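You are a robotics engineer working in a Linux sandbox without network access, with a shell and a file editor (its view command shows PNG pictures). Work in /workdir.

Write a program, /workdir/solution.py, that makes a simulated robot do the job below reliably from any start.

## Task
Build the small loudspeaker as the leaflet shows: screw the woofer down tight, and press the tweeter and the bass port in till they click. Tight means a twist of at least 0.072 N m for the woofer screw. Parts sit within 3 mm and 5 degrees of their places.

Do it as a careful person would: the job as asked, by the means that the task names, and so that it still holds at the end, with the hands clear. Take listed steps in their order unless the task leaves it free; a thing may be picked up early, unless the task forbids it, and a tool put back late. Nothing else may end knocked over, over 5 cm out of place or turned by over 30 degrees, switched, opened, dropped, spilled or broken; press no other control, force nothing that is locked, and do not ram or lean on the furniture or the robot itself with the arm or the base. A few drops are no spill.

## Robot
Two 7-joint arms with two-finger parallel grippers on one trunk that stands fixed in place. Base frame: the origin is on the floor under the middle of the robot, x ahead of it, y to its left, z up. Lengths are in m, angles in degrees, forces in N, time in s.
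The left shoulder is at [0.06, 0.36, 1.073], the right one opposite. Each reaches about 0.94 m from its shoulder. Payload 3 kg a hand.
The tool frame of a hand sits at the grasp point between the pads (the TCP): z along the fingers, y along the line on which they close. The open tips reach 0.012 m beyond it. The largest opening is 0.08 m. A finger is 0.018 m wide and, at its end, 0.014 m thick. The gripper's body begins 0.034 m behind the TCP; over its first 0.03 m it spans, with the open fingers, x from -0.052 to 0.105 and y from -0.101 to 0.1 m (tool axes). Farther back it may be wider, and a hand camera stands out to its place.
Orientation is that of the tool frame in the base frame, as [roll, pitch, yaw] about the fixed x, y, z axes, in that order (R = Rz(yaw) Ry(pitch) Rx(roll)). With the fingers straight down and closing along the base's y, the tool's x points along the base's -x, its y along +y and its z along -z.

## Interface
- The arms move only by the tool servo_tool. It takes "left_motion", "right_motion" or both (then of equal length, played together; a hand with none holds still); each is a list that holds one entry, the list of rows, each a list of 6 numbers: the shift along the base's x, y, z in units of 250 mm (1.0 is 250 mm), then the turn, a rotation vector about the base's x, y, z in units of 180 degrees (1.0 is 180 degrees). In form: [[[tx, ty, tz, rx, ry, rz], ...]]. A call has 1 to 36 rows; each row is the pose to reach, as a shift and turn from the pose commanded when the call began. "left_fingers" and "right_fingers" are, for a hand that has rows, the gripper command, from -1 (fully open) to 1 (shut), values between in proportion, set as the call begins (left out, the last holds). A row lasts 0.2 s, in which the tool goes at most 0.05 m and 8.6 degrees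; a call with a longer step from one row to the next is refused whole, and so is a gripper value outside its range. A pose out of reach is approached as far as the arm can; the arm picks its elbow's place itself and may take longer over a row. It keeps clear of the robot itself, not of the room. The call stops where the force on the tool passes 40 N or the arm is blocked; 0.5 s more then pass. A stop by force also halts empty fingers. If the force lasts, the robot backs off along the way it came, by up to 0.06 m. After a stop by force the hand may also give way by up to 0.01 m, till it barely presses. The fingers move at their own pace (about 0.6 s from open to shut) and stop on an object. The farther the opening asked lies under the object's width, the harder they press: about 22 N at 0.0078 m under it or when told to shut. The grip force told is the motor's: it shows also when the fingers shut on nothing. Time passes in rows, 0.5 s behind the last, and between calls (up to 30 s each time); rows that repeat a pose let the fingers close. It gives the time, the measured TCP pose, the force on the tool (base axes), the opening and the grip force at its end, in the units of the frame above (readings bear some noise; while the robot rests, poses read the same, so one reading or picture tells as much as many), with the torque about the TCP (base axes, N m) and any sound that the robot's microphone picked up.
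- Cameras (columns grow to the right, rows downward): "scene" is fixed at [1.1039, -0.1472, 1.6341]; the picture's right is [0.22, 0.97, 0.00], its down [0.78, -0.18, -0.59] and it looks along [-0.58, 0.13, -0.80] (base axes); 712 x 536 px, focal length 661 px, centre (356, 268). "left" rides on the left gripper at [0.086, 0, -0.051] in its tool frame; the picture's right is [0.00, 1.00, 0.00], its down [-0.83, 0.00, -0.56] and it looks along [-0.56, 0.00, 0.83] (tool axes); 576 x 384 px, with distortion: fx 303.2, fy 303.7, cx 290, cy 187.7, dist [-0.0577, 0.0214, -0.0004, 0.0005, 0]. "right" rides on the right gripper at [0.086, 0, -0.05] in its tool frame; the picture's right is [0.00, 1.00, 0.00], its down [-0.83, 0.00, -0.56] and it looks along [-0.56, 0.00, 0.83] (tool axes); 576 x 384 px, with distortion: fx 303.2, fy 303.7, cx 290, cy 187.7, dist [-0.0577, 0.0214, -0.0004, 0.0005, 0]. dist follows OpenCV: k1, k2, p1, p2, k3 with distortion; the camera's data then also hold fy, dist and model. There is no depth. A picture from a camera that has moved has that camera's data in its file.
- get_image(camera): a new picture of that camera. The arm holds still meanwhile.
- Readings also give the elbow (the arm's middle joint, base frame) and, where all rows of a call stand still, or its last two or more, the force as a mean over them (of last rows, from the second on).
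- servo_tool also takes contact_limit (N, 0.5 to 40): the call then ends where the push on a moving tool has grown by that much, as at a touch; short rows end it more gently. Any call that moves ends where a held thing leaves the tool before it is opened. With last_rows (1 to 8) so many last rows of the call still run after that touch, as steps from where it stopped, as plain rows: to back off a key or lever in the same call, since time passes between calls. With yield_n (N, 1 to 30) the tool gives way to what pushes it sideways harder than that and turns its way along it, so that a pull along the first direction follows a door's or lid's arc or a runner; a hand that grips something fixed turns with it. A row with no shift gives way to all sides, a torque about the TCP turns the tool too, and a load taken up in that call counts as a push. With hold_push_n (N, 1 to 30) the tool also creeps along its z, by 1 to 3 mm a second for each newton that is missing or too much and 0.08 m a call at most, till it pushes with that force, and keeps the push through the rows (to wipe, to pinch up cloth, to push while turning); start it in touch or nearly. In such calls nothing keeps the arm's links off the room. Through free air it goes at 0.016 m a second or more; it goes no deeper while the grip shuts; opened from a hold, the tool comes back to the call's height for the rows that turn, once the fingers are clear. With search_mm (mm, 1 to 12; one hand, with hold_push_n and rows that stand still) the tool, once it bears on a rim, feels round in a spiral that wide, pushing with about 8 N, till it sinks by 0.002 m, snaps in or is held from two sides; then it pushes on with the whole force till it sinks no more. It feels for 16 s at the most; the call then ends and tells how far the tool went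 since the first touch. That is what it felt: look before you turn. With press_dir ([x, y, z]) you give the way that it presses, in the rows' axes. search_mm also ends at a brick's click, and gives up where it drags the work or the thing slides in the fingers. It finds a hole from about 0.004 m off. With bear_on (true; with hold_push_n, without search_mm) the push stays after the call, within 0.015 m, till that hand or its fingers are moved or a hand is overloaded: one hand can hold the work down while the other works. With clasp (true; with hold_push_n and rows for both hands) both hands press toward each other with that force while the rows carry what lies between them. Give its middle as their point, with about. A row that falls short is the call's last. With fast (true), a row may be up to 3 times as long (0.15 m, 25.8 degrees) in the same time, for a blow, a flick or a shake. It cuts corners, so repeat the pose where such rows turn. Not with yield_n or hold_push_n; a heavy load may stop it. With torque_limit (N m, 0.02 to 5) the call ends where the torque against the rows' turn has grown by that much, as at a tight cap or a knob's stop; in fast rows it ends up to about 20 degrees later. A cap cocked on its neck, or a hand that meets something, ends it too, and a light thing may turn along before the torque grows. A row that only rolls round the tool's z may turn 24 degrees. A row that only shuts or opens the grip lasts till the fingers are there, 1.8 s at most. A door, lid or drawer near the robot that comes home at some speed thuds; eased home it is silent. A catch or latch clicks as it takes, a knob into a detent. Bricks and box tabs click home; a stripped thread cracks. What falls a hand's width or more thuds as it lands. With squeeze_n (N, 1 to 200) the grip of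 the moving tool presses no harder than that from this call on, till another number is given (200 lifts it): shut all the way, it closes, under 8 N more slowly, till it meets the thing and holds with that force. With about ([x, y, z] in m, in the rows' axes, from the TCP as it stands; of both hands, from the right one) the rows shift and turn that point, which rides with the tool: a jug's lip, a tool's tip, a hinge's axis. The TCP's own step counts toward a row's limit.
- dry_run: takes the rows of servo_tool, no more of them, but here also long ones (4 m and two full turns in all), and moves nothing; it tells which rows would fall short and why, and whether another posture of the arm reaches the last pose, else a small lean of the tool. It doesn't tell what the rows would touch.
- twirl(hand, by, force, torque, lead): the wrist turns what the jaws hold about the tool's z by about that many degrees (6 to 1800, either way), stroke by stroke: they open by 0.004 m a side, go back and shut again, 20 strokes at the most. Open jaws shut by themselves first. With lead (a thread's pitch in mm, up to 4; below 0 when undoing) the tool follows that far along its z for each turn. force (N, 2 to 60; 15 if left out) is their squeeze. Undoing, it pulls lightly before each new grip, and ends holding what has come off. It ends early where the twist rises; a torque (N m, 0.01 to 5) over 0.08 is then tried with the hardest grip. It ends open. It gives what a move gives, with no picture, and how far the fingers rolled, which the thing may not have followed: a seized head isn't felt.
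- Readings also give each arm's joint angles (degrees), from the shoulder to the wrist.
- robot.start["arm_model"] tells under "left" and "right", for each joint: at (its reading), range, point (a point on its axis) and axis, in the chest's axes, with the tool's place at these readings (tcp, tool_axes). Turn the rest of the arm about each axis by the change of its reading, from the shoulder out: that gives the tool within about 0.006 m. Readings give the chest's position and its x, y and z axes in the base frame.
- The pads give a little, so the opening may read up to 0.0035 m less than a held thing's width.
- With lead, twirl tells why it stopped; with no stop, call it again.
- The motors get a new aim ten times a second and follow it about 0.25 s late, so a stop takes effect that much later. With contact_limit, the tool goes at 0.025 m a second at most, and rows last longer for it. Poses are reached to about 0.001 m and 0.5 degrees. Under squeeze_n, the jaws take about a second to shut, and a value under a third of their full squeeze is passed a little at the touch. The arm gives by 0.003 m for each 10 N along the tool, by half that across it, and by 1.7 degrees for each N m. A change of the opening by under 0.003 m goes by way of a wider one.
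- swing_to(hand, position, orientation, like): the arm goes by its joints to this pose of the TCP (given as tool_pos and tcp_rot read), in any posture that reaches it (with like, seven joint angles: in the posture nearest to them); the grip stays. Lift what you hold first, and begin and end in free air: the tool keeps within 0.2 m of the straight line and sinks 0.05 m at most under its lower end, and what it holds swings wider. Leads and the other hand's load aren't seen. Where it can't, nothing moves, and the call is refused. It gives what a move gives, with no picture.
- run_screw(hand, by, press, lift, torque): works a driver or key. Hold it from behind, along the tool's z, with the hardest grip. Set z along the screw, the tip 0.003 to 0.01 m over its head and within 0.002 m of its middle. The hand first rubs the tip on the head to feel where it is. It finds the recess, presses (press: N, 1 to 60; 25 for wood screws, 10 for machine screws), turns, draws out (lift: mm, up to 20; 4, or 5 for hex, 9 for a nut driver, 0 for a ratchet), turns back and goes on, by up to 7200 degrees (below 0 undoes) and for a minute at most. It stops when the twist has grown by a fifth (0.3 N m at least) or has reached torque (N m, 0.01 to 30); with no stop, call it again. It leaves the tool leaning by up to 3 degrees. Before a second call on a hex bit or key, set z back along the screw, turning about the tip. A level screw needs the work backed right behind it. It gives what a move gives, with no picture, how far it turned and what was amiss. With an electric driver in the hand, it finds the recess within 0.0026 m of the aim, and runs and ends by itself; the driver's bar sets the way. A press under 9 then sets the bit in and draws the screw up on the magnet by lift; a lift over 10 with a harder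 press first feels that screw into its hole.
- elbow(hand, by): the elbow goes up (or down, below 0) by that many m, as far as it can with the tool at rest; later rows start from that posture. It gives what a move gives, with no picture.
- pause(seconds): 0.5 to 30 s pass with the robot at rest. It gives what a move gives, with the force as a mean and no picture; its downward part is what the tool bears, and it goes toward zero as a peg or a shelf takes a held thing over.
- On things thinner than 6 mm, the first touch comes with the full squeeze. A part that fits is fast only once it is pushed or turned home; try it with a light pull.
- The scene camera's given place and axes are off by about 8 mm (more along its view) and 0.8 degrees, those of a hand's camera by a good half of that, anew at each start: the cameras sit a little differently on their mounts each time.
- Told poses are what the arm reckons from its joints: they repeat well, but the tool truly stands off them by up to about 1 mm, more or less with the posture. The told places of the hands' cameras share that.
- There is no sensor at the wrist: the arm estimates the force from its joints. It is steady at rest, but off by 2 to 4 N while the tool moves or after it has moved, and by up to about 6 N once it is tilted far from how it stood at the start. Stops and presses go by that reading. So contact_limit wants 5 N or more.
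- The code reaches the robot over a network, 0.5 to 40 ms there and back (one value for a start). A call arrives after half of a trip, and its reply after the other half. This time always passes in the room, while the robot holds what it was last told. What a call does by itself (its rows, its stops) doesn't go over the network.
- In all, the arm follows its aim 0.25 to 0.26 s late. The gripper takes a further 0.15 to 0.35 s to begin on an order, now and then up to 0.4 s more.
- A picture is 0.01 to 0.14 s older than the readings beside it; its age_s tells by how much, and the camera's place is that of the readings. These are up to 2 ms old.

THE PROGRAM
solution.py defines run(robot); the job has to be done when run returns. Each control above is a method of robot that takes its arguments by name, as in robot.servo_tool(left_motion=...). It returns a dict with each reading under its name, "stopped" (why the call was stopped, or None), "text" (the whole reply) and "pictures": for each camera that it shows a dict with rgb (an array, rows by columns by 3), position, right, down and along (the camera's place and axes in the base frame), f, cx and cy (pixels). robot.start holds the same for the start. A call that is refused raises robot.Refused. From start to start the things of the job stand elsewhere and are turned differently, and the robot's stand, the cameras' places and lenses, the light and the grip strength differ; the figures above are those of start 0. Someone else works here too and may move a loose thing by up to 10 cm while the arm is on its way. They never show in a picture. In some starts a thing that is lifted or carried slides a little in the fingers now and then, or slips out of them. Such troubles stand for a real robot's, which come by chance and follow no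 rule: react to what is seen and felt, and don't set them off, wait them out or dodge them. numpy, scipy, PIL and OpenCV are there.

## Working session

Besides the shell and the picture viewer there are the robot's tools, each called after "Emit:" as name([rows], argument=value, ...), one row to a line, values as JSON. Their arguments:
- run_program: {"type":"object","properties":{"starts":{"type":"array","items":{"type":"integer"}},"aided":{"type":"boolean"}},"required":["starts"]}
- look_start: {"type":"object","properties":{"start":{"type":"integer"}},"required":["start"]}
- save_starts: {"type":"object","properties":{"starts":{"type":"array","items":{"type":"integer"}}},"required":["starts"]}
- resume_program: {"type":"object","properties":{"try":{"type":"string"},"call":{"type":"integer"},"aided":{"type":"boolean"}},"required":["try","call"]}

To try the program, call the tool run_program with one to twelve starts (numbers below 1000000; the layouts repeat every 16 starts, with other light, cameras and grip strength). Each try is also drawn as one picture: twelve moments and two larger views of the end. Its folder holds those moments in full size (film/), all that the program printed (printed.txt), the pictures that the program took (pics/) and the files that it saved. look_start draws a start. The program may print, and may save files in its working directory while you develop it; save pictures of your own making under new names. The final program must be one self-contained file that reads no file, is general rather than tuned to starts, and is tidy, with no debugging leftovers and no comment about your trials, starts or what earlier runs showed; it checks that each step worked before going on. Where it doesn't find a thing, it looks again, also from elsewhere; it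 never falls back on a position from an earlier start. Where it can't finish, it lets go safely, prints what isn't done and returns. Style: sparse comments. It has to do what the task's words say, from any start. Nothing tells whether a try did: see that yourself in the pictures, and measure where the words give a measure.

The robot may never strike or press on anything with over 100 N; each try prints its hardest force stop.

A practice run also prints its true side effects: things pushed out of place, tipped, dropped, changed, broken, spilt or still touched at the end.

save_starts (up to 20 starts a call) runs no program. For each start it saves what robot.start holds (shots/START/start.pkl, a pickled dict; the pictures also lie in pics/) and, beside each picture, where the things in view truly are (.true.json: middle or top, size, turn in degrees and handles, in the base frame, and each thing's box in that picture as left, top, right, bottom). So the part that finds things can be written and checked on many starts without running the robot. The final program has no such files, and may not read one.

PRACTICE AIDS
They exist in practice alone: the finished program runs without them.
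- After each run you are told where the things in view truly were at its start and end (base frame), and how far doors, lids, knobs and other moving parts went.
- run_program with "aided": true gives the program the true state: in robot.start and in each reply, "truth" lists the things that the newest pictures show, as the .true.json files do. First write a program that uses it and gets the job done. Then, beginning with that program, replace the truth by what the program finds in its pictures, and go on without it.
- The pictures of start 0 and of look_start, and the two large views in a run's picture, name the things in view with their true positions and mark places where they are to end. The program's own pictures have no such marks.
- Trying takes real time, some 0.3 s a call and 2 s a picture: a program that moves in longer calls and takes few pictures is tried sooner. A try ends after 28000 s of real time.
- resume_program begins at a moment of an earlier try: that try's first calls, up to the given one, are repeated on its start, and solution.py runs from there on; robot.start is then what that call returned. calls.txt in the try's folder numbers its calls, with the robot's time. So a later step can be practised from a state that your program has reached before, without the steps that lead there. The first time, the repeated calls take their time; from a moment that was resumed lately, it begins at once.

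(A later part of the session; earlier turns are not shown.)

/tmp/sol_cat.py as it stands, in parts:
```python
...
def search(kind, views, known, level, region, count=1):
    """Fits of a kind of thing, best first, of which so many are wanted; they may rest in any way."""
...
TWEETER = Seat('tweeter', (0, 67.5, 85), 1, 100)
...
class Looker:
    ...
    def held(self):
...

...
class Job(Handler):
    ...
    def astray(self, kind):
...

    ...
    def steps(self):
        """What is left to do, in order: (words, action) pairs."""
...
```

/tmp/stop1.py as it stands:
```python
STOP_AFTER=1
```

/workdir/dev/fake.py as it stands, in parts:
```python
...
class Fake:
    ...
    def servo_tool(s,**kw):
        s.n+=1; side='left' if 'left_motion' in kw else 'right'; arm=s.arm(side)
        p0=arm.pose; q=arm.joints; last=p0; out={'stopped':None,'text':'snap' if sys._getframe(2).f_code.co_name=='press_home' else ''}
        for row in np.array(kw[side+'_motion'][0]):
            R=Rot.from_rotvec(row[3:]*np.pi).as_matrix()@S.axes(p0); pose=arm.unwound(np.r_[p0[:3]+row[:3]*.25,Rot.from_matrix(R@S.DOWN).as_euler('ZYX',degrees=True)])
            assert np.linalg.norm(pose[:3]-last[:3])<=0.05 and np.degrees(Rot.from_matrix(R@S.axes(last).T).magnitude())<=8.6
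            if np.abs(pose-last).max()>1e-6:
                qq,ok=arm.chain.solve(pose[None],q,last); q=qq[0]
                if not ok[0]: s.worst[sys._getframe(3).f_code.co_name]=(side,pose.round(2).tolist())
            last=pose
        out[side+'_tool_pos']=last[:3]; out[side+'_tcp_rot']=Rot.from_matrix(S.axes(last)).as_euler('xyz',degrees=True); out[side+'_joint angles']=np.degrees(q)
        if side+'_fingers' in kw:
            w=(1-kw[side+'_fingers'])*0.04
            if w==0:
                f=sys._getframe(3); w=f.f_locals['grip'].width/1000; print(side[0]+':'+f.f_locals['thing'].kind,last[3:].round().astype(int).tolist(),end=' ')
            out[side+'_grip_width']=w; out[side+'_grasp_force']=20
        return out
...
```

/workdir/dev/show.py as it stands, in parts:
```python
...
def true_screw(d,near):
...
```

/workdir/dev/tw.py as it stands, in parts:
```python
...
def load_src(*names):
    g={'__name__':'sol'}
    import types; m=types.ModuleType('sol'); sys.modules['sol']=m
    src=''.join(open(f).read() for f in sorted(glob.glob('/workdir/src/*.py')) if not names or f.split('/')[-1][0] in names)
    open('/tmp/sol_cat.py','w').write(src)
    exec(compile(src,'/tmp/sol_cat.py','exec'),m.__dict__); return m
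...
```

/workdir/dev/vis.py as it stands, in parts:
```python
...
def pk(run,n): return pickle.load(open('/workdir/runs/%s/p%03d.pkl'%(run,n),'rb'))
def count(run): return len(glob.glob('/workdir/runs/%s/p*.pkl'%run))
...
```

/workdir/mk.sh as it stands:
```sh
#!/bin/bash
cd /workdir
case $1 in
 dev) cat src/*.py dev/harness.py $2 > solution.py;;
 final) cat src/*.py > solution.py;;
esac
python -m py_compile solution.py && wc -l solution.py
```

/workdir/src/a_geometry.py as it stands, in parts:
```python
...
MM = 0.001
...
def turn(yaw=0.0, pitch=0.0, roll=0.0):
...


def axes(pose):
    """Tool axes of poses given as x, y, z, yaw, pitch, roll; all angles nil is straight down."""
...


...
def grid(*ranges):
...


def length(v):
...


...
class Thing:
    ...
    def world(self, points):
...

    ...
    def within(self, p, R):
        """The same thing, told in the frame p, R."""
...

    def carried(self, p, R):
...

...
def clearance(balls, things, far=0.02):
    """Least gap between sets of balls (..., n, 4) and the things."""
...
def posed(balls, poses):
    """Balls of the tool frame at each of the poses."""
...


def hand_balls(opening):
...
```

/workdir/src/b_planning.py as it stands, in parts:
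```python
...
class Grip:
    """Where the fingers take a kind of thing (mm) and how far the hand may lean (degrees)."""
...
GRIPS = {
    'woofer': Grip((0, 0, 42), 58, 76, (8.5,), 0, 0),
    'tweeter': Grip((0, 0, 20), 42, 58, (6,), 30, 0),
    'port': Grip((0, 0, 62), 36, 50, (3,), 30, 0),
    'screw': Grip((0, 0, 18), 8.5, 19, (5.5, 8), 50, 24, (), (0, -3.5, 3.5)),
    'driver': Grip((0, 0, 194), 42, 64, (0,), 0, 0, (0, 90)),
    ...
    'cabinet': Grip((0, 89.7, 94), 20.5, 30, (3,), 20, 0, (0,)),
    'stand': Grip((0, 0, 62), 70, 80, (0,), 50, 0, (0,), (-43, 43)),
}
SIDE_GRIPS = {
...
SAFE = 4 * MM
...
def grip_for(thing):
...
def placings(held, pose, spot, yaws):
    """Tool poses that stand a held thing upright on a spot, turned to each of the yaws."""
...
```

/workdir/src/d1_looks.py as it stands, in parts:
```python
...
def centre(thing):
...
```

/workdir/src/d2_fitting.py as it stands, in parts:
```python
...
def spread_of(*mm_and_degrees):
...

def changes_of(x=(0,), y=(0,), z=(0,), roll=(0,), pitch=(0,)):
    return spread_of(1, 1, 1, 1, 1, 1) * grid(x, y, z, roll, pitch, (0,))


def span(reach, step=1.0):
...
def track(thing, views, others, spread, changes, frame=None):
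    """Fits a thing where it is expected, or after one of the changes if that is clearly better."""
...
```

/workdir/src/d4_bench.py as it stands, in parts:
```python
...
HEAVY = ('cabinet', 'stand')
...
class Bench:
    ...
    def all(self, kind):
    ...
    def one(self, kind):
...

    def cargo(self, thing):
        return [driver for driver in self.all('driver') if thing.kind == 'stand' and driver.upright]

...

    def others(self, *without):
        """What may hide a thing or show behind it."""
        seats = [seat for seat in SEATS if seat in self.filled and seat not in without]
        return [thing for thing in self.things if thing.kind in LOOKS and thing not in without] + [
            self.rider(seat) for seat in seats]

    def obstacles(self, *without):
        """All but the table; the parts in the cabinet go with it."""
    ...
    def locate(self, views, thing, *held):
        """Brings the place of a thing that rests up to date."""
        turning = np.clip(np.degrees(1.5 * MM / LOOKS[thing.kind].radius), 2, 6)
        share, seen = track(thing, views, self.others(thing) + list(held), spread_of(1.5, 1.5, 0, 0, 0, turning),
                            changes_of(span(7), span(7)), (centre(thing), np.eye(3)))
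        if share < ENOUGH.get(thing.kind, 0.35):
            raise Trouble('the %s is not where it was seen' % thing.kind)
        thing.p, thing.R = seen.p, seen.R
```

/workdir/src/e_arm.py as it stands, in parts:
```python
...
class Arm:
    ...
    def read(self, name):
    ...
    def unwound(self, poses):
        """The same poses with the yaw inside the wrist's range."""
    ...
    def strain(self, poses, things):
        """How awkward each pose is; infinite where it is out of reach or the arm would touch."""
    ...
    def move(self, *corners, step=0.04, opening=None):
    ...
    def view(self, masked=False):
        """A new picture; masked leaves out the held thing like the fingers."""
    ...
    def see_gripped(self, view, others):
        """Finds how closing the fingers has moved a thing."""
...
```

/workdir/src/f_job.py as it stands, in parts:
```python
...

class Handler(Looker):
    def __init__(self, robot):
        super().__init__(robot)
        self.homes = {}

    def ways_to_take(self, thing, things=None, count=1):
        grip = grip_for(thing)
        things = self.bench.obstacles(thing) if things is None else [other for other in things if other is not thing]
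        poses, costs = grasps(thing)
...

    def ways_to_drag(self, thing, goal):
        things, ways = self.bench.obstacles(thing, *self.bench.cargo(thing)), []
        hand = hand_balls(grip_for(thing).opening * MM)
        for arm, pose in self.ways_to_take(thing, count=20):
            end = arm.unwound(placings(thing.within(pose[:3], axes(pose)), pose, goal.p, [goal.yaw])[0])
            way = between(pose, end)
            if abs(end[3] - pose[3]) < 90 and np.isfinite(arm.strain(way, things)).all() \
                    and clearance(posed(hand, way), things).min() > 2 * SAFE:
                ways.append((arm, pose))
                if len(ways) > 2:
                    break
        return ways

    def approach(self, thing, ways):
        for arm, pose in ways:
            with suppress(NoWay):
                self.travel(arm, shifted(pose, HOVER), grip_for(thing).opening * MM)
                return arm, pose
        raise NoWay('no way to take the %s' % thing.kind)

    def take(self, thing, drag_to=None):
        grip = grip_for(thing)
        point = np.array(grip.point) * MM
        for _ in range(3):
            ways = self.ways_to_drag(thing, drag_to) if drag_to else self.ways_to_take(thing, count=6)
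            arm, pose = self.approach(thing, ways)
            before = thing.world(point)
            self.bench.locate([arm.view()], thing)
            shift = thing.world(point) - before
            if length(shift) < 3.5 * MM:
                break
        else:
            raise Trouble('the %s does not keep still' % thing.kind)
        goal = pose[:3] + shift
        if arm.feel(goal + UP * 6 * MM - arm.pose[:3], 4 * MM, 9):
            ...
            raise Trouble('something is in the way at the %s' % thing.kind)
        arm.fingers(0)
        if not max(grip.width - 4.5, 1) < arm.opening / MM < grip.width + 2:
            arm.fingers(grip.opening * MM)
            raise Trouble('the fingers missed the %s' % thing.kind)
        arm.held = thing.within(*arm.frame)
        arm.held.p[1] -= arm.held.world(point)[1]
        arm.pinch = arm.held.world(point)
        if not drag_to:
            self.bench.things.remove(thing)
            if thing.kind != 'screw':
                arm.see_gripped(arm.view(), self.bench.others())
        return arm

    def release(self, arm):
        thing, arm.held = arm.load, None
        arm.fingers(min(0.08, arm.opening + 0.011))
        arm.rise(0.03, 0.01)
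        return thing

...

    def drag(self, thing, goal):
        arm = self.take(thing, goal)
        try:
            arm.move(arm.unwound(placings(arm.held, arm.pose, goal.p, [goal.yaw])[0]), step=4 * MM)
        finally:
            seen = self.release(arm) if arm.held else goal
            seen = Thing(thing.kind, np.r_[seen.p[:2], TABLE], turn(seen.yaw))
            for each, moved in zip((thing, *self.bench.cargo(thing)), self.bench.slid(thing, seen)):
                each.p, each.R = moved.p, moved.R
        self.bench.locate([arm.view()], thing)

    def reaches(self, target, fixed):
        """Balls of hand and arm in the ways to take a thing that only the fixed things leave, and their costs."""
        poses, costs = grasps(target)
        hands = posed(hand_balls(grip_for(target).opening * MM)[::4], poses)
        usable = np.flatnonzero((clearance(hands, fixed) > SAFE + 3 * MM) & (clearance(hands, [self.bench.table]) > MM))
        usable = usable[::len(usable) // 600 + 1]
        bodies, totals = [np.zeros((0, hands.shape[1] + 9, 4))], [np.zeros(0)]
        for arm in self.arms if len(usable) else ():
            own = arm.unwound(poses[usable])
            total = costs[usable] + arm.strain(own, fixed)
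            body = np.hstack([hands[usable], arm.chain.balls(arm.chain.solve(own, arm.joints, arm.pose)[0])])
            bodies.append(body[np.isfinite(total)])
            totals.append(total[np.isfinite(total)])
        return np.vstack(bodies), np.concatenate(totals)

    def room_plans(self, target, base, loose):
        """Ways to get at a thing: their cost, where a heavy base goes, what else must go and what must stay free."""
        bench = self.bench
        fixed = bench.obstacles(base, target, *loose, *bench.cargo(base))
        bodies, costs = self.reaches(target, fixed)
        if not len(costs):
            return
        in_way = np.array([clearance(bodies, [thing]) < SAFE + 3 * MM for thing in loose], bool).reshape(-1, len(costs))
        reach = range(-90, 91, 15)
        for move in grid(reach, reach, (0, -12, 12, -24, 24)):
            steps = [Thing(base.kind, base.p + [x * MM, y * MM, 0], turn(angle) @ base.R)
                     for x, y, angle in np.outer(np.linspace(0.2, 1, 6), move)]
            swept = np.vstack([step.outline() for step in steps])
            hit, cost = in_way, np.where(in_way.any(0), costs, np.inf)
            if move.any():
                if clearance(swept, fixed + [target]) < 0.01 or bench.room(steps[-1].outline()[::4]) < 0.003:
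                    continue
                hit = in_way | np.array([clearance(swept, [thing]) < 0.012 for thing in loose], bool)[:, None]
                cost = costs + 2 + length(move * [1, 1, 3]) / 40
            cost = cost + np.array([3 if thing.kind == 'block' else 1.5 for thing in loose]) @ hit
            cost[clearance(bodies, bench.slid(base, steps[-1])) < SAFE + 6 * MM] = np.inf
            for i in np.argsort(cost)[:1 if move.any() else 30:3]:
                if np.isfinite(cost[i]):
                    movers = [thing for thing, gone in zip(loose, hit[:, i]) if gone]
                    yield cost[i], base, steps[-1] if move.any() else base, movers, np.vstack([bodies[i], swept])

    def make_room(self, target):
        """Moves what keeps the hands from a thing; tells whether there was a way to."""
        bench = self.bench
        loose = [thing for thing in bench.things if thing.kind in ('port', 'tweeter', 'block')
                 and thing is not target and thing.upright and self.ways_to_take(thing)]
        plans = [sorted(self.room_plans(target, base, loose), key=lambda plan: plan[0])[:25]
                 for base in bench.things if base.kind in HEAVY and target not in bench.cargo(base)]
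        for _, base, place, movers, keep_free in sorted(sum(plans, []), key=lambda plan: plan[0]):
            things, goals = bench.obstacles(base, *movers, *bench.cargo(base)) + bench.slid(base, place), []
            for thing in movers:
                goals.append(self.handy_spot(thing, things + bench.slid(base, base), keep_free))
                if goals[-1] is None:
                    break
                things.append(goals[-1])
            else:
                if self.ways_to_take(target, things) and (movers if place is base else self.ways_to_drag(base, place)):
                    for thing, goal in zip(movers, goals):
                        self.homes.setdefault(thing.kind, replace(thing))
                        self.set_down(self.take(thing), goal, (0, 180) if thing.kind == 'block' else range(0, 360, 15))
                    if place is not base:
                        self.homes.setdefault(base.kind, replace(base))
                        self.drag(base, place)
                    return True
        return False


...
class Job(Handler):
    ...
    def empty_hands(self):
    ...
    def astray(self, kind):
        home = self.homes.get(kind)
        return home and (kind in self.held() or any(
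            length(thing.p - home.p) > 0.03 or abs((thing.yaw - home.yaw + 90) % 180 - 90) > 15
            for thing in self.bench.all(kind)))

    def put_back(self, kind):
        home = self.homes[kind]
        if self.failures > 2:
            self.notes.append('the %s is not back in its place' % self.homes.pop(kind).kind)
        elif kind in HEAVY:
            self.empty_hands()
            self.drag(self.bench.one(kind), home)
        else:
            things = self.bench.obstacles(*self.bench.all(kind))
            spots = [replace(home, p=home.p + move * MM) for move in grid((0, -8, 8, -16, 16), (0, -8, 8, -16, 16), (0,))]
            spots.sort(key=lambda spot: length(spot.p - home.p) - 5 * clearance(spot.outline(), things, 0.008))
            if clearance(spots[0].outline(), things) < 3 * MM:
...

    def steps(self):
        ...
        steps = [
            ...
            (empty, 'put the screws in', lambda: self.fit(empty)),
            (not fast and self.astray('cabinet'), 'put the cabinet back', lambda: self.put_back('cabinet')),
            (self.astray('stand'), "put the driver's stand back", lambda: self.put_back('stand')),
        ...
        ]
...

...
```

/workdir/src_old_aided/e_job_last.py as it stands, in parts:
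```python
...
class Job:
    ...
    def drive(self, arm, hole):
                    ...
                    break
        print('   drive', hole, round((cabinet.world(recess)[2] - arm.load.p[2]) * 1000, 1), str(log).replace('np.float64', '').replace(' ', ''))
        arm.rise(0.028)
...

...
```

```bash
cd /workdir && cat > dev/ed.py <<'EOF'
def sub(path, old, new):
    path='/workdir/src/'+path; s=open(path).read(); assert s.count(old)==1, (path, s.count(old), old); open(path,'w').write(s.replace(old,new))
def between(path, a, b, new):
    path='/workdir/src/'+path; s=open(path).read(); assert s.count(a)==1,(path,a); i=s.index(a); j=s.index(b,i); open(path,'w').write(s[:i]+new+s[j:])
A,B,D1,D2,D3,D4,E,F='a_geometry.py b_planning.py d1_looks.py d2_fitting.py d3_search.py d4_bench.py e_arm.py f_job.py'.split()
EOF
cd dev && python - <<'EOF'
from ed import *
sub(B,"""    'stand': Grip((0, 0, 62), 70, 80, (0,), 50, 0, (0,), (-43, 43)),
""","")
sub(D2,"""def changes_of(x=(0,), y=(0,), z=(0,), roll=(0,), pitch=(0,)):
    return spread_of(1, 1, 1, 1, 1, 1) * grid(x, y, z, roll, pitch, (0,))""","""def changes_of(x=(0,), y=(0,), z=(0,), roll=(0,), pitch=(0,), yaw=(0,)):
    return spread_of(1, 1, 1, 1, 1, 1) * grid(x, y, z, roll, pitch, yaw)""")
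sub(D4,"""        share, seen = track(thing, views, self.others(thing) + list(held), spread_of(1.5, 1.5, 0, 0, 0, turning),
                            changes_of(span(7), span(7)), (centre(thing), np.eye(3)))
""","""        changes = changes_of(span(7), span(7), yaw=span(9 * (thing.kind == 'stand'), 3))
        share, seen = track(thing, views, self.others(thing) + list(held), spread_of(1.5, 1.5, 0, 0, 0, turning),
                            changes, (centre(thing), np.eye(3)))
""")
between(D4,"    def cargo(self, thing):","    def others(self",'''    def train(self, base):
        """A heavy thing and what moves with it; the last of them is its handle."""
        return [base] + [driver for driver in self.all('driver') if base.kind == 'stand' and driver.upright]

    def slid(self, base, goal):
        return [thing.within(base.p, base.R).carried(goal.p, goal.R) for thing in self.train(base)]

''')
between(F,"    def ways_to_drag(self, thing, goal):","    def approach(self",'''    def ways_to_drag(self, base, goal):
        train, ways = self.bench.train(base), []
        handle, goal, things = train[-1], self.bench.slid(base, goal)[-1], self.bench.obstacles(*train)
        hand = hand_balls(grip_for(handle).opening * MM)
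        for arm, pose in self.ways_to_take(handle, count=20):
            end = arm.unwound(placings(handle.within(pose[:3], axes(pose)), pose, goal.p, [goal.yaw])[0])
            way = between(pose, end)
            if abs(end[3] - pose[3]) < 90 and np.isfinite(arm.strain(way, things)).all() \\
                    and clearance(posed(hand, way), things).min() > 2 * SAFE:
                ways.append((arm, pose))
                if len(ways) > 2:
                    break
        return ways

''')
between(F,"    def take(self, thing, drag_to=None):","            before = thing.world(point)",'''    def grasp(self, thing, find_ways):
        grip = grip_for(thing)
        point = np.array(grip.point) * MM
        for _ in range(3):
            arm, pose = self.approach(thing, find_ways())
''')
between(F,"        if not drag_to:","    def release(self",'''        return arm

    def take(self, thing):
        arm = self.grasp(thing, lambda: self.ways_to_take(thing, count=6))
        self.bench.things.remove(thing)
        if thing.kind != 'screw':
            arm.see_gripped(arm.view(), self.bench.others())
        return arm

''')
between(F,"    def drag(self, thing, goal):","    def reaches(self",'''    def drag(self, base, goal):
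        """Slides the cabinet along by the wall of a hole, or the stand by the driver in it."""
        train = self.bench.train(base)
        arm = self.grasp(train[-1], lambda: self.ways_to_drag(base, goal))
        end = self.bench.slid(base, goal)[-1]
        try:
            arm.move(arm.unwound(placings(arm.held, arm.pose, end.p, [end.yaw])[0]), step=4 * MM)
        finally:
            end = self.release(arm) if arm.held else end
            for thing in train:
                thing.p, thing.R = np.r_[end.p[:2], thing.p[2]], turn(thing.yaw + end.yaw - train[-1].yaw)
        self.bench.locate([arm.view()], base)

''')
sub(F,"fixed = bench.obstacles(base, target, *loose, *bench.cargo(base))","fixed = bench.obstacles(target, *loose, *bench.train(base))")
sub(F,"for move in grid(reach, reach, (0, -12, 12, -24, 24)):","for move in grid(reach, reach, (0, -12, 12, -24, 24) if base.kind == 'cabinet' else (0,)):")
sub(F,"""                 for base in bench.things if base.kind in HEAVY and target not in bench.cargo(base)]""","""                 for base in bench.things if base.kind in HEAVY and bench.train(base)[-1].kind in GRIPS]""")
sub(F,"bench.obstacles(base, *movers, *bench.cargo(base))","bench.obstacles(*movers, *bench.train(base))")
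sub(F,"""        elif kind in HEAVY:
            self.empty_hands()
            self.drag(self.bench.one(kind), home)
""","""        elif kind in HEAVY:
            self.empty_hands()
            base = self.bench.one(kind)
            self.drag(base, home if kind == 'cabinet' else replace(base, p=home.p))
""")
sub(F,"""            length(thing.p - home.p) > 0.03 or abs((thing.yaw - home.yaw + 90) % 180 - 90) > 15
""","""            length(thing.p - home.p) > 0.03 or kind != 'stand' and abs((thing.yaw - home.yaw + 90) % 180 - 90) > 15
""")
EOF
sed -i "s/f=sys._getframe(3); w=f.f_locals\['grip'\].width\/1000; print(side\[0\]+':'+f.f_locals\['thing'\].kind,last\[3:\].round().astype(int).tolist(),end=' ')/f=sys._getframe(3); w=f.f_locals['grip'].width\/1000; arm.opening>w+.001 and print(side[0]+':'+f.f_locals['thing'].kind[:4],last[3:].round().astype(int).tolist(),end=' ')/" fake.py; timeout 560 python fake.py 5 8 9 6 10 13
```

```text
== 5 r:woof [-44, 0, 0] l:scre [88, 25, 0] l:driv [-16, 0, 0] l:scre [-23, 10, 8] r:port [5, 0, 0] l:scre [-158, 40, 0] l:cabi [1, 0, 0] l:scre [88, 5, 0] r:cabi [1, 0, 0] l:driv [-16, 0, 0] l:driv [-16, 0, 0] l:twee [-152, 25, 0] r:port [0, 0, 0] The loudspeaker is built.
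   calls 224 time 25 {}
== 8 r:woof [-24, 0, 0] r:scre [5, 5, 0] r:scre [98, 0, -8] r:scre [-37, -15, -8] r:cabi [-3, 0, 0] l:scre [-171, -5, 0] l:driv [8, 0, 0] r:twee [-37, 0, 0] r:port [37, 0, 0] The loudspeaker is built.
   calls 181 time 16 {}
== 9 r:woof [-42, 0, 0] r:scre [104, 35, 0] r:scre [175, 40, 0] r:scre [-3, -25, 16] l:cabi [3, 0, 0] l:scre [-83, 5, 0] r:cabi [3, 0, 0] l:driv [13, 0, 0] l:twee [-58, 5, 0] r:port [13, 5, 0] The loudspeaker is built.
   calls 195 time 20 {'go': ('right', [0.53, -0.04, 1.08, 203.0, 40.0, 0.0])}
== 6 r:woof [-28, 0, 0] l:scre [-61, 5, 0] r:scre [-67, 0, 0] l:scre [-4, -5, 0] r:scre [-49, 35, 0] l:driv [0, 0, 0] l:twee [-69, 15, 0] r:port [4, 0, 0] The loudspeaker is built.
   calls 174 time 10 {}
== 10 r:woof [-35, 0, 0] l:scre [3, -5, 0] l:scre [85, -5, 0] l:scre [24, 35, 8] r:port [0, 0, 0] l:scre [0, -15, 8] l:driv [8, 0, 0] l:twee [-53, 5, 0] r:port [5, -5, 0] The loudspeaker is built.
   calls 188 time 16 {}
== 13 r:woof [-40, 0, 0] r:scre [-5, 5, 0] r:scre [95, 15, 0] l:scre [-116, 25, 8] l:scre [3, -5, 0] l:driv [-21, 0, 0] l:twee [-98, 10, 0] r:port [4, 0, 0] The loudspeaker is built.
   calls 169 time 15 {}
```

```bash
cd /workdir/dev && python - <<'EOF'
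from ed import *
sub(F,"""        reach = range(-90, 91, 15)
        for move in grid(reach, reach, (0, -12, 12, -24, 24) if base.kind == 'cabinet' else (0,)):
""","""        reach, angles = range(-90, 91, 15), (0, -12, 12, -24, 24) if base.kind == 'cabinet' else (0,)
        for move in grid(reach, reach, angles) if base.kind == 'stand' or TWEETER not in bench.filled else np.zeros((1, 3)):
""")
sub(F,"""            if move.any():
                if clearance(swept""","""            if move.any():
                # Once the driving has begun, nothing heavy is moved so far that it would have to go back.
                if bench.fast and displacement(steps[-1], self.homes.get(base.kind, base)) > 0.85:
                    continue
                if clearance(swept""")
between(F,"        return home and (kind in self.held()","    def put_back",'''        if not home or kind in HEAVY and self.bench.fast:
            return False
        return kind in self.held() or any(displacement(thing, home) > 0.6 for thing in self.bench.all(kind))

''')
sub(F,"(not fast and self.astray('cabinet'),","(self.astray('cabinet'),")
sub(F,"""            base = self.bench.one(kind)
            self.drag(base, home if kind == 'cabinet' else replace(base, p=home.p))
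""","""            base = self.bench.one(kind)
            if kind == 'stand':
                home.R = base.R
            self.drag(base, home)
""")
sub(F,"""class Handler(Looker):""",'''def displacement(thing, home):
    """How far a thing is out of place, as a share of what is allowed."""
    return max(length(thing.p - home.p) / 0.05, abs((thing.yaw - home.yaw + 90) % 180 - 90) / 30)


class Handler(Looker):''')
EOF
timeout 200 python fake.py 5; cd .. && ./mk.sh dev /tmp/stop1.py
cat > dev/sm.py <<'EOF'
# summary of runs: weak fits, errors, retries
import sys,re,glob,collections
for d in sum((sorted(glob.glob('/workdir/runs/'+a+'*')) for a in sys.argv[1:]),[]):
    L=open(d+'/log.txt').read().split('\n'); lo=collections.defaultdict(list); tries=[]; n=0; out=[]
    for l in L:
        m=re.match(r'   # (locate|gripped|held|in_seat) ([\d.]+) (\w+)',l)
        if m: lo[m[1][:3]+':'+m[3][:4]].append(float(m[2]))
        if re.search(r'sink<insert',l): n+=1
        if re.search(r'fingers<release<(fit|stow)',l) and n: tries.append(n//3); n=0
        if 'run_down' in l and l.startswith('   #'): out.append(l.split()[2][0]+l.split()[-1])
        if 'raised' in l or 'SETBACK' in l: out.append(l[5:110])
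    print(d.split('/')[-1],'tries',tries,out); print('    min',' '.join('%s %.2f'%(k,min(v)) for k,v in sorted(lo.items()) if min(v)<.55))
EOF
```

```text
== 5 r:woof [-44, 0, 0] l:scre [88, 25, 0] l:driv [-16, 0, 0] l:scre [-23, 10, 8] r:port [5, 0, 0] l:scre [-158, 40, 0] l:cabi [1, 0, 0] l:scre [88, 5, 0] r:cabi [1, 0, 0] l:driv [-16, 0, 0] l:driv [-16, 0, 0] l:twee [-152, 25, 0] r:port [0, 0, 0] The loudspeaker is built.
   calls 224 time 25 {}
1896 solution.py
```

Emit:
run_program(starts=[5,0,2,9], aided=true)

```text
start 5: the program ran to its end; ended at 464 s after 237 calls; force stops 0; side effects: nearfield screw block was pushed out of place; picture: runs/038_start5/film.png
truly, at the start (base frame, m): loudspeaker cabinet middle [0.555, 0.095, 0.78], turned 1.0 degrees; woofer middle [0.4, 0.014, 0.753], turned 36.0 degrees; woofer screw middle [0.789, 0.166, 0.74], turned 147.0 degrees; woofer screw middle [0.469, 0.103, 0.74], turned -138.0 degrees; woofer screw middle [0.664, 0.109, 0.74], turned 28.0 degrees; woofer screw middle [0.552, 0.251, 0.74], turned -162.0 degrees; tweeter middle [0.439, 0.205, 0.742], turned -2.0 degrees; bass port middle [0.418, 0.106, 0.762], turned -75.0 degrees; loudspeaker leaflet middle [0.577, 0.401, 0.863], turned 5.0 degrees; electric cross screwdriver middle [0.689, 0.186, 0.889], turned -16.0 degrees; way bar (green end pushed in: it drives in; red: o middle [0.688, 0.182, 0.838], slid to 0.005 (shut -0.005, open 0.005); cross screwdriver middle [0.737, -0.004, 0.745], turned 6.0 degrees; electric cross screwdriver shaft middle [0.689, 0.187, 0.785], turned to -0.0 degrees (shut 0.0, open 360.0); yellow screwdriver block middle [0.69, 0.187, 0.765], turned -16.0 degrees; driver valve middle [0.899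, 0.008, 0.786], turned -115.0 degrees; woofer screw block middle [0.715, 0.073, 0.742], turned 0.0 degrees
truly, at the end (base frame, m): loudspeaker cabinet middle [0.526, 0.081, 0.78], turned 3.0 degrees; woofer middle [0.526, 0.081, 0.819], turned 93.0 degrees; woofer screw middle [0.776, 0.17, 0.733], turned 103.0 degrees; woofer screw middle [0.494, 0.11, 0.832], turned -173.0 degrees; woofer screw middle [0.664, 0.109, 0.74], turned 28.0 degrees; woofer screw middle [0.555, 0.113, 0.832], turned -23.0 degrees; tweeter middle [0.439, 0.205, 0.742], turned -2.0 degrees; bass port middle [0.37, 0.032, 0.762], turned -75.0 degrees
truly, parts that move: way bar (green end pushed in: it drives in; red: o slides from -5 (shut) to 5 (open) mm: 5 at the start, 5 to 5 on the way, 5 at the end; electric cross screwdriver shaft turns from 0 (shut) to 360 (open) degrees: -0 at the start, -0 to -0 on the way, -0 at the end
Setback: NoWay('no way to set the block down') call 90 pic 26 ['fit', 'fetch', 'make_room', 'set_down']
Setback: NoWay('no way to set the block down') call 178 pic 46 ['fit', 'fetch', 'make_room', 'set_down']
Setback: Trouble('the fingers missed the screw') call 235 pic 61 ['fit', 'fetch', 'take', 'grasp']
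Not done: put the screws in; put the cabinet back; drive the screws; check the screws; set the tweeter in; press the tweeter home; set the bass port in; press the bass port home; put the screw block back.
calls 237 t 464.1

start 0: the program ran to its end; ended at 576 s after 311 calls; force stops 0; side effects: none; picture: runs/038_start0/film.png
truly, at the start (base frame, m): loudspeaker cabinet middle [0.555, -0.012, 0.78], turned 0.0 degrees; woofer middle [0.404, -0.02, 0.753], turned 114.0 degrees; woofer screw middle [0.566, -0.139, 0.74], turned 154.0 degrees; woofer screw middle [0.489, 0.136, 0.74], turned -74.0 degrees; woofer screw middle [0.629, 0.003, 0.74], turned 1.0 degrees; woofer screw middle [0.482, -0.067, 0.74], turned -170.0 degrees; tweeter middle [0.394, 0.14, 0.742], turned 108.0 degrees; bass port middle [0.421, 0.076, 0.762], turned 168.0 degrees; loudspeaker leaflet middle [0.674, 0.306, 0.863], turned 15.0 degrees; electric cross screwdriver middle [0.764, 0.071, 0.889], turned 26.0 degrees; way bar (green end pushed in: it drives in; red: o middle [0.767, 0.066, 0.838], slid to 0.005 (shut -0.005, open 0.005); electric cross screwdriver shaft middle [0.764, 0.071, 0.785], turned to -0.0 degrees (shut 0.0, open 360.0); yellow screwdriver block middle [0.764, 0.071, 0.765], turned 26.0 degrees; cross screwdriver middle [0.756, -0.103, 0.745], turned 2.0 degrees; woofer screw block middle [0.715, -0.027, 0.742], turned 0.0 degrees
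truly, at the end (base frame, m): loudspeaker cabinet middle [0.554, -0.013, 0.78], turned 0.0 degrees; woofer middle [0.554, -0.014, 0.819], turned -180.0 degrees; woofer screw middle [0.584, -0.045, 0.827], turned 84.0 degrees; woofer screw middle [0.523, 0.018, 0.827], turned 84.0 degrees; woofer screw middle [0.585, 0.017, 0.827], turned -36.0 degrees; woofer screw middle [0.522, -0.044, 0.827], turned -32.0 degrees; tweeter middle [0.554, 0.054, 0.827], turned 78.0 degrees; bass port middle [0.553, -0.08, 0.803], turned -134.0 degrees
truly, parts that move: way bar (green end pushed in: it drives in; red: o slides from -5 (shut) to 5 (open) mm: 5 at the start, 5 to 5 on the way, 5 at the end; electric cross screwdriver shaft turns from 0 (shut) to 360 (open) degrees: -0 at the start, -9827.9 to -0 on the way, -9827.9 at the end
The loudspeaker is built.
calls 311 t 575.7

start 2: the program ran to its end; ended at 156 s after 87 calls; force stops 0; side effects: none; picture: runs/038_start2/film.png
truly, at the start (base frame, m): loudspeaker cabinet middle [0.555, -0.012, 0.78], turned 0.0 degrees; woofer middle [0.407, 0.024, 0.753], turned -15.0 degrees; woofer screw middle [0.602, -0.134, 0.74], turned -101.0 degrees; woofer screw middle [0.513, 0.121, 0.74], turned -165.0 degrees; woofer screw middle [0.64, 0.066, 0.74], turned 26.0 degrees; woofer screw middle [0.809, -0.039, 0.74], turned 111.0 degrees; tweeter middle [0.415, 0.197, 0.742], turned -67.0 degrees; bass port middle [0.458, -0.108, 0.762], turned -94.0 degrees; electric cross screwdriver middle [0.659, 0.146, 0.889], turned -7.0 degrees; loudspeaker leaflet middle [0.567, 0.363, 0.863], turned 4.0 degrees; way bar (green end pushed in: it drives in; red: o middle [0.658, 0.141, 0.838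], slid to 0.005 (shut -0.005, open 0.005); electric cross screwdriver shaft middle [0.659, 0.147, 0.785], turned to -0.0 degrees (shut 0.0, open 360.0); yellow screwdriver block middle [0.659, 0.147, 0.765], turned -7.0 degrees; cross screwdriver middle [0.733, -0.095, 0.745], turned -6.0 degrees; woofer screw block middle [0.715, -0.027, 0.742], turned 0.0 degrees; driver valve middle [0.899, -0.092, 0.786], turned -115.0 degrees
truly, at the end (base frame, m): loudspeaker cabinet middle [0.555, -0.012, 0.78], turned 0.0 degrees; woofer middle [0.554, -0.012, 0.819], turned 0.0 degrees; woofer screw middle [0.602, -0.134, 0.74], turned -101.0 degrees; woofer screw middle [0.64, 0.066, 0.74], turned 26.0 degrees; woofer screw middle [0.586, -0.043, 0.832], turned -104.0 degrees; tweeter middle [0.415, 0.197, 0.742], turned -67.0 degrees; bass port middle [0.458, -0.108, 0.762], turned -94.0 degrees
truly, parts that move: way bar (green end pushed in: it drives in; red: o slides from -5 (shut) to 5 (open) mm: 5 at the start, 5 to 5 on the way, 5 at the end; electric cross screwdriver shaft turns from 0 (shut) to 360 (open) degrees: -0 at the start, -0 to -0 on the way, -0 at the end
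Setback: Trouble('the screw left the fingers') call 85 pic 25 ['fit', 'insert', 'aim', 'travel', 'go', 'move', 'servo']
  call 86 move<travel<view_about<survey< ['stopped in row 1 (right hand): the held thing left the tool; the commanded pose is now the']
Setback: Trouble('the right arm was stopped: stopped in row 1 (right hand): the held thing left the tool; the commanded pose is now the measured one') call 86 pic 25 ['look_round', 'survey', 'view_about', 'view_among', 'travel', 'go', 'move']
Not done: put the screws in; drive the screws; check the screws; set the tweeter in; press the tweeter home; set the bass port in; press the bass port home.
calls 87 t 156.0

start 9: the program ran to its end; ended at 479 s after 307 calls; force stops 0; side effects: none; picture: runs/038_start9/film.png
truly, at the start (base frame, m): loudspeaker cabinet middle [0.562, -0.002, 0.78], turned 3.0 degrees; woofer middle [0.404, 0.03, 0.753], turned -102.0 degrees; woofer screw middle [0.545, 0.124, 0.74], turned -96.0 degrees; woofer screw middle [0.839, 0.025, 0.74], turned -143.0 degrees; woofer screw middle [0.482, 0.031, 0.74], turned 15.0 degrees; woofer screw middle [0.659, 0.009, 0.74], turned 57.0 degrees; tweeter middle [0.534, 0.17, 0.742], turned -98.0 degrees; bass port middle [0.412, -0.126, 0.762], turned 63.0 degrees; loudspeaker leaflet middle [0.578, 0.358, 0.863], turned 6.0 degrees; cross screwdriver middle [0.752, -0.105, 0.745], turned 1.0 degrees; electric cross screwdriver middle [0.707, 0.09, 0.889], turned 13.0 degrees; woofer screw block middle [0.715, -0.027, 0.742], turned 0.0 degrees; way bar (green end pushed in: it drives in; red: o middle [0.708, 0.086, 0.838], slid to 0.005 (shut -0.005, open 0.005); driver valve middle [0.899, -0.092, 0.786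], turned -115.0 degrees; power valve middle [0.899, -0.012, 0.804], turned -130.0 degrees; electric cross screwdriver shaft middle [0.707, 0.091, 0.785], turned to -0.0 degrees (shut 0.0, open 360.0)
truly, at the end (base frame, m): loudspeaker cabinet middle [0.562, -0.003, 0.78], turned 3.0 degrees; woofer middle [0.562, -0.003, 0.819], turned -86.0 degrees; woofer screw middle [0.529, 0.026, 0.832], turned 133.0 degrees; woofer screw middle [0.839, 0.025, 0.74], turned -143.0 degrees; woofer screw middle [0.487, -0.03, 0.74], turned 31.0 degrees; woofer screw middle [0.659, 0.009, 0.74], turned 57.0 degrees; tweeter middle [0.534, 0.17, 0.742], turned -98.0 degrees; bass port middle [0.412, -0.126, 0.762], turned 63.0 degrees
truly, parts that move: way bar (green end pushed in: it drives in; red: o slides from -5 (shut) to 5 (open) mm: 5 at the start, 5 to 5 on the way, 5 at the end; electric cross screwdriver shaft turns from 0 (shut) to 360 (open) degrees: -0 at the start, -0 to -0 on the way, -0 at the end
Setback: Trouble('the cabinet is not where it was seen') call 60 pic 21 ['fit', 'locate']
Setback: Trouble('could not line up the screw') call 138 pic 41 ['fit', 'insert', 'aim']
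Setback: Trouble('the screw did not go in') call 296 pic 68 ['fit', 'insert']
Not done: put the screws in; drive the screws; check the screws; set the tweeter in; press the tweeter home; set the bass port in; press the bass port home.
calls 307 t 478.5
```

```bash
cd /workdir && python dev/sm.py 038; L=runs/038_start5/log.txt; grep -E '^   #' $L | grep -v search | cut -c1-330 | sed 's/np.float64//g' | head -60
```

```text
038_start0 tries [1, 1, 1, 1, 1, 1, 1, 1] ['T8.6', 'T8.8', 'T8.6', 'T9.2']
    min hel:scre 0.35 in_:scre 0.50 loc:cabi 0.49 loc:driv 0.53 loc:scre 0.51
038_start2 tries [1, 1] ["SETBACK Trouble('the screw left the fingers') ", "SETBACK Trouble('the right arm was stopped: stopped in row 1 (right hand): the held thing left the tool; "]
    min hel:scre 0.41 loc:cabi 0.51 loc:scre 0.48
038_start5 tries [1, 1, 3] ["SETBACK NoWay('no way to set the block down') ", "SETBACK NoWay('no way to set the block down') ", "SETBACK Trouble('the fingers missed the screw') "]
    min gri:bloc 0.36 hel:scre 0.34 loc:bloc 0.45 loc:cabi 0.51
038_start9 tries [1, 1] ["locate raised Trouble('the cabinet is not where it was seen') last share 0.44", "SETBACK Trouble('the cabinet is not where it was seen') ", "SETBACK Trouble('could not line up the screw') ", "SETBACK Trouble('the screw did not go in') "]
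    min hel:scre 0.37 in_:scre 0.19 loc:scre 0.46
   # map [('cabinet', [555.0, 96.0]), ('leaflet', [585.0, 305.0]), ('stand', [690.0, 187.0]), ('driver', [689.0, 186.0]), ('block', [715.0, 73.0]), ('rack', [937.0, 87.0]), ('hand driver', [635.0, -17.0]), ('wall', [0.0, 552.0]), ('woofer', [400.0, 14.0]), ('port', [417.0, 107.0]), ('tweeter', [438.0, 206.0]), ('screw', [664.0, 
   # locate 0.85 woofer err [-1.3  0.1  0. ] yaw 0.1 tilt 0.0/0
   # gripped 0.82 woofer err [-1.9  0.2 -0. ] yaw -0.2 tilt 0.3/0 hand [-44.   -0.4  -0.1]
   # place (0, (90.0), (0.0))
   # locate 0.63 cabinet err [-1.3  0.9  0. ] yaw 0.2 tilt 0.0/0
   # held 0.79 woofer err [-0.6  0.6 -0. ] yaw -0.0 tilt 0.4/1
   # locate 0.51 cabinet err [-1.4  0.8  0. ] yaw 0.2 tilt 0.0/0
   # in_seat 0.89 woofer err [-1.1  0.2 -0.3] yaw -0.4 tilt 0.2/0 off [ 0.2  0.3 -0.3] 0.4
   # locate 0.61 screw err [ 1.1 -0.5  0. ] yaw -18.0 tilt 0.0/0
   # place (0, (136.00000000000003), (0.002))
   # locate 0.68 cabinet err [ 0.7 -0.9  0. ] yaw -0.1 tilt 0.0/0
   # held 0.34 screw err [ 0.7 -0.5  1.1] yaw -19.5 tilt 2.6/3
   # locate 0.68 cabinet err [ 0.9 -0.8  0. ] yaw -0.1 tilt 0.0/0
   # in_seat 0.65 screw err [ 0.5 -1.2 -0.8] yaw 24.9 tilt 0.1/0 off [ 0.1  0.2 -0.8] -0.0
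   # locate 0.76 block err [ 0.6 -1.4  0. ] yaw -0.2 tilt 0.0/0
   # gripped 0.69 block err [ 0.8 -0.8 -0. ] yaw -0.4 tilt 0.8/2 hand [ 0.  -0.2  7.9]
   # SETBACK NoWay('no way to set the block down') 
   # map [('cabinet', [554.0, 96.0]), ('leaflet', [585.0, 305.0]), ('stand', [689.0, 188.0]), ('driver', [689.0, 186.0]), ('rack', [937.0, 88.0]), ('hand driver', [634.0, -17.0]), ('wall', [0.0, 553.0]), ('port', [417.0, 107.0]), ('tweeter', [437.0, 206.0])] doubts [((0.41), 'screw', [820.0, 2.0, 737.0], 106), (np.floa
   # locate 0.45 block err [ 2.1 -3.3 -3. ] yaw -0.1 tilt 0.0/9
   # locate 0.60 port err [ 0.3 -1.   0.5] yaw 75.0 tilt 0.0/0
   # gripped 0.55 port err [ 1.3 -0.3 -0.5] yaw 74.8 tilt 0.9/1 hand [30.3  9.7  0.1]
   # locate 0.61 port err [ 0.8 -1.2  0.5] yaw 74.8 tilt 0.0/0
   # locate 0.58 screw err [-2.3 -0.   0. ] yaw -42.0 tilt 0.0/0
   # place (0, (-39.99999999999999), (0.003))
   # locate 0.72 cabinet err [-1.5  1.1  0. ] yaw 0.3 tilt 0.0/0
   # held 0.38 screw err [-2.2  1.2  0.7] yaw -42.2 tilt 1.6/1
   # locate 0.72 cabinet err [-1.4  1.1  0. ] yaw 0.2 tilt 0.0/0
   # held 0.37 screw err [-2.7  0.9  0.1] yaw -43.8 tilt 2.3/2
   # locate 0.71 cabinet err [-1.4  0.9  0. ] yaw 0.2 tilt 0.0/0
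   # held 0.37 screw err [-2.7  1.2  0.2] yaw -43.9 tilt 0.7/1
   # locate 0.72 cabinet err [-1.8  1.2  0. ] yaw 0.2 tilt 0.0/0
   # in_seat 0.61 screw err [-2.7  0.6 -0.6] yaw -3.8 tilt 0.3/0 off [-0.2  0.1 -0.6] -0.0
   # locate 0.53 block err [ 2.2 -2.7 -3. ] yaw -0.1 tilt 0.0/9
   # gripped 0.36 block err [-1.  -3.1 -5.1] yaw -0.1 tilt 1.5/10 hand [-99.1  14.8   8. ]
   # SETBACK NoWay('no way to set the block down') 
   # map [('cabinet', [554.0, 96.0]), ('leaflet', [586.0, 305.0]), ('stand', [689.0, 188.0]), ('driver', [689.0, 187.0]), ('rack', [937.0, 87.0]), ('hand driver', [635.0, -17.0]), ('wall', [0.0, 553.0]), ('port', [369.0, 32.0]), ('tweeter', [438.0, 206.0])] doubts [((0.3), 'screw', [547.0, 163.0, 832.0], 83), (np.float
   # locate 0.79 block err [ 0.6 -0.7  0. ] yaw -0.6 tilt 0.0/0
   # locate 0.53 cabinet err [ 0.8 -1.3  0. ] yaw -0.0 tilt 0.0/0
   # locate 0.54 cabinet err [ 0.3 -1.8  0. ] yaw -0.5 tilt 0.0/0
   # locate 0.57 screw err [ 0.3 -0.9  0. ] yaw -28.0 tilt 180.0/0
   # SETBACK Trouble('the fingers missed the screw') 
```

View /workdir/runs/038_start5/film.png

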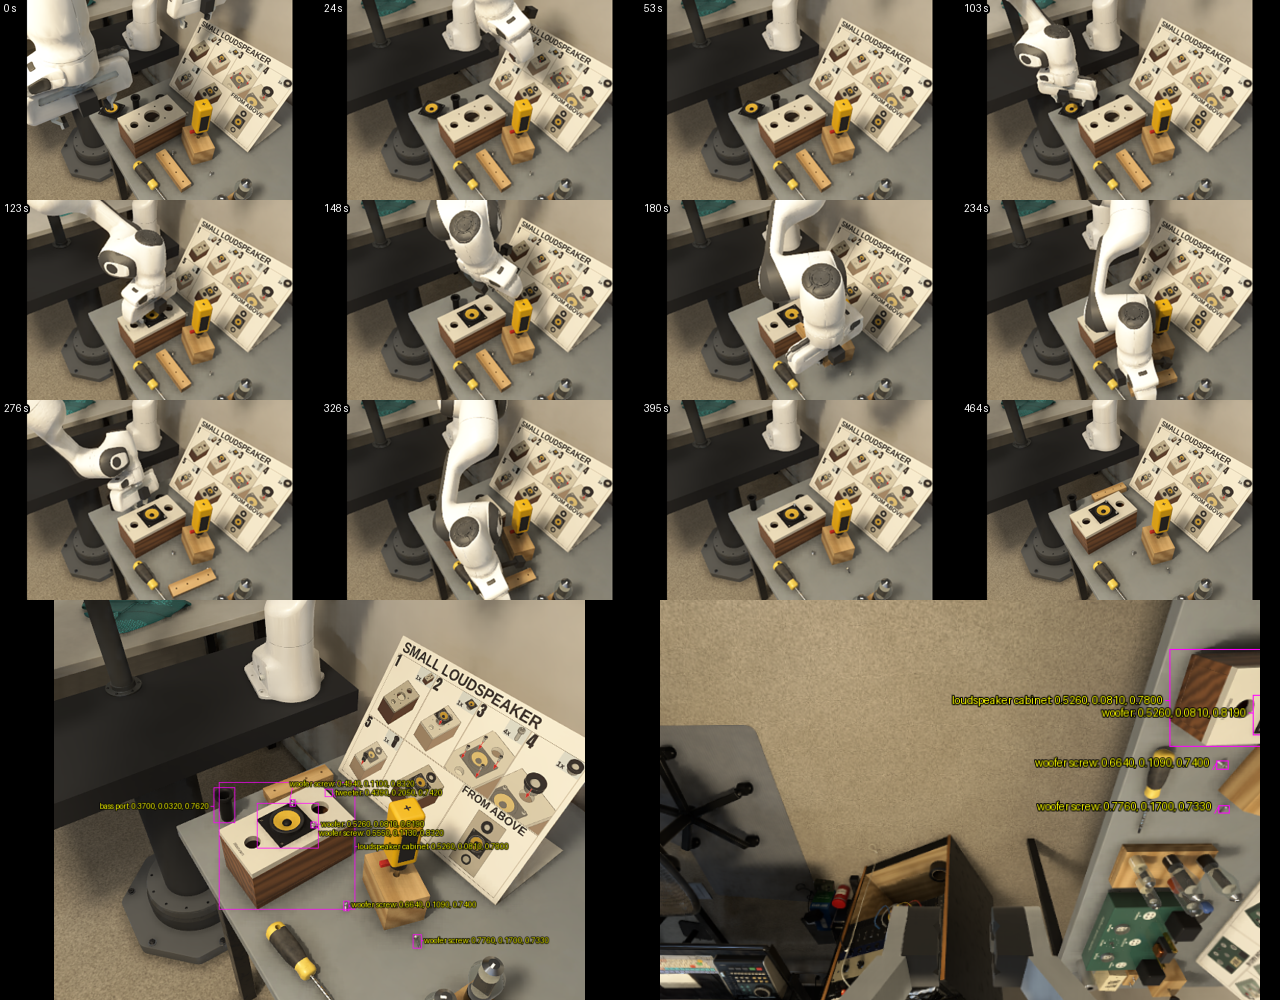

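```bash
cd /workdir && L=runs/038_start5/log.txt; grep -nE '^   # (search screw|map)|pic .*close_views' $L | sed 's/np.float64//g; s/\.0\([],]\)/\1/g; s/# map.*doubts/map doubts/' | cut -c1-420; cd dev; python - <<'EOF'
from show import *
last=None
for n in range(1,count('038_start5')+1):
    d=pk('038_start5',n); t=true_screw(d,np.array([.789,.166,.74]))
    if t and abs(t['centre'][0]-.78)<.03 and t['tilt']!=last: print(n,d['call'],d['tag'],t['centre'],t['tilt']); last=t['tilt']
EOF
```

```text
45:   # search screw 17 [((0.46), [664, 108, 730], 0), ((0.44), [469, 104, 730], 0), ((0.41), [552, 252, 730], 0), ((0.4), [819, 10, 732], 83), ((0.34), [790, 166, 730], 0), ((0.35), [715, 15, 735], 111)]
46:   map doubts [((0.4), 'screw', [819, 10, 732], 83), ((0.34), 'screw', [790, 166, 730], 0), ((0.35), 'screw', [715, 15, 735], 111), ((0.28), 'screw', [640, 87, 732], 83)]
136:   # search screw 9 [((0.41), [820, 2, 737], 106), ((0.35), [468, 103, 730], 0), ((0.35), [789, 166, 730], 0), ((0.38), [641, 6, 749], 165), ((0.29), [716, 5, 732], 83), ((0.24), [656, 109, 730], 0)]
137:   map doubts [((0.41), 'screw', [820, 2, 737], 106), ((0.35), 'screw', [468, 103, 730], 0), ((0.35), 'screw', [789, 166, 730], 0), ((0.38), 'screw', [641, 6, 749], 165), ((0.29), 'screw', [716, 5, 732], 83), ((0.24), 'screw', [656, 109, 730], 0)]
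246:   # search screw 9 [((0.3), [547, 163, 832], 83), ((0.25), [612, 91, 830], 0), ((0.29), [663, 109, 750], 180), ((0.28), [769, 175, 750], 180), ((0.23), [538, 159, 830], 0), ((0.21), [554, 147, 830], 0)]
247:   map doubts [((0.3), 'screw', [547, 163, 832], 83), ((0.25), 'screw', [612, 91, 830], 0), ((0.29), 'screw', [663, 109, 750], 180), ((0.28), 'screw', [769, 175, 750], 180), ((0.23), 'screw', [538, 159, 830], 0)]
251:205 pic 56 right close_views<look_round
254:208 pic 57 right close_views<look_round
255:   # search screw 2 [((0.19), [549, 148, 832], 83), ((0.15), [586, 172, 833], 90), ((0.09), [544, 147, 830], 0), ((0.09), [566, 155, 830], 0), ((0.08), [548, 175, 830], 0)]
1 3 view_about<survey<look_round [0.789, 0.166, 0.74] 0
36 118 set_down<empty_hands<fetch<fit [0.776, 0.17, 0.733] 81
```

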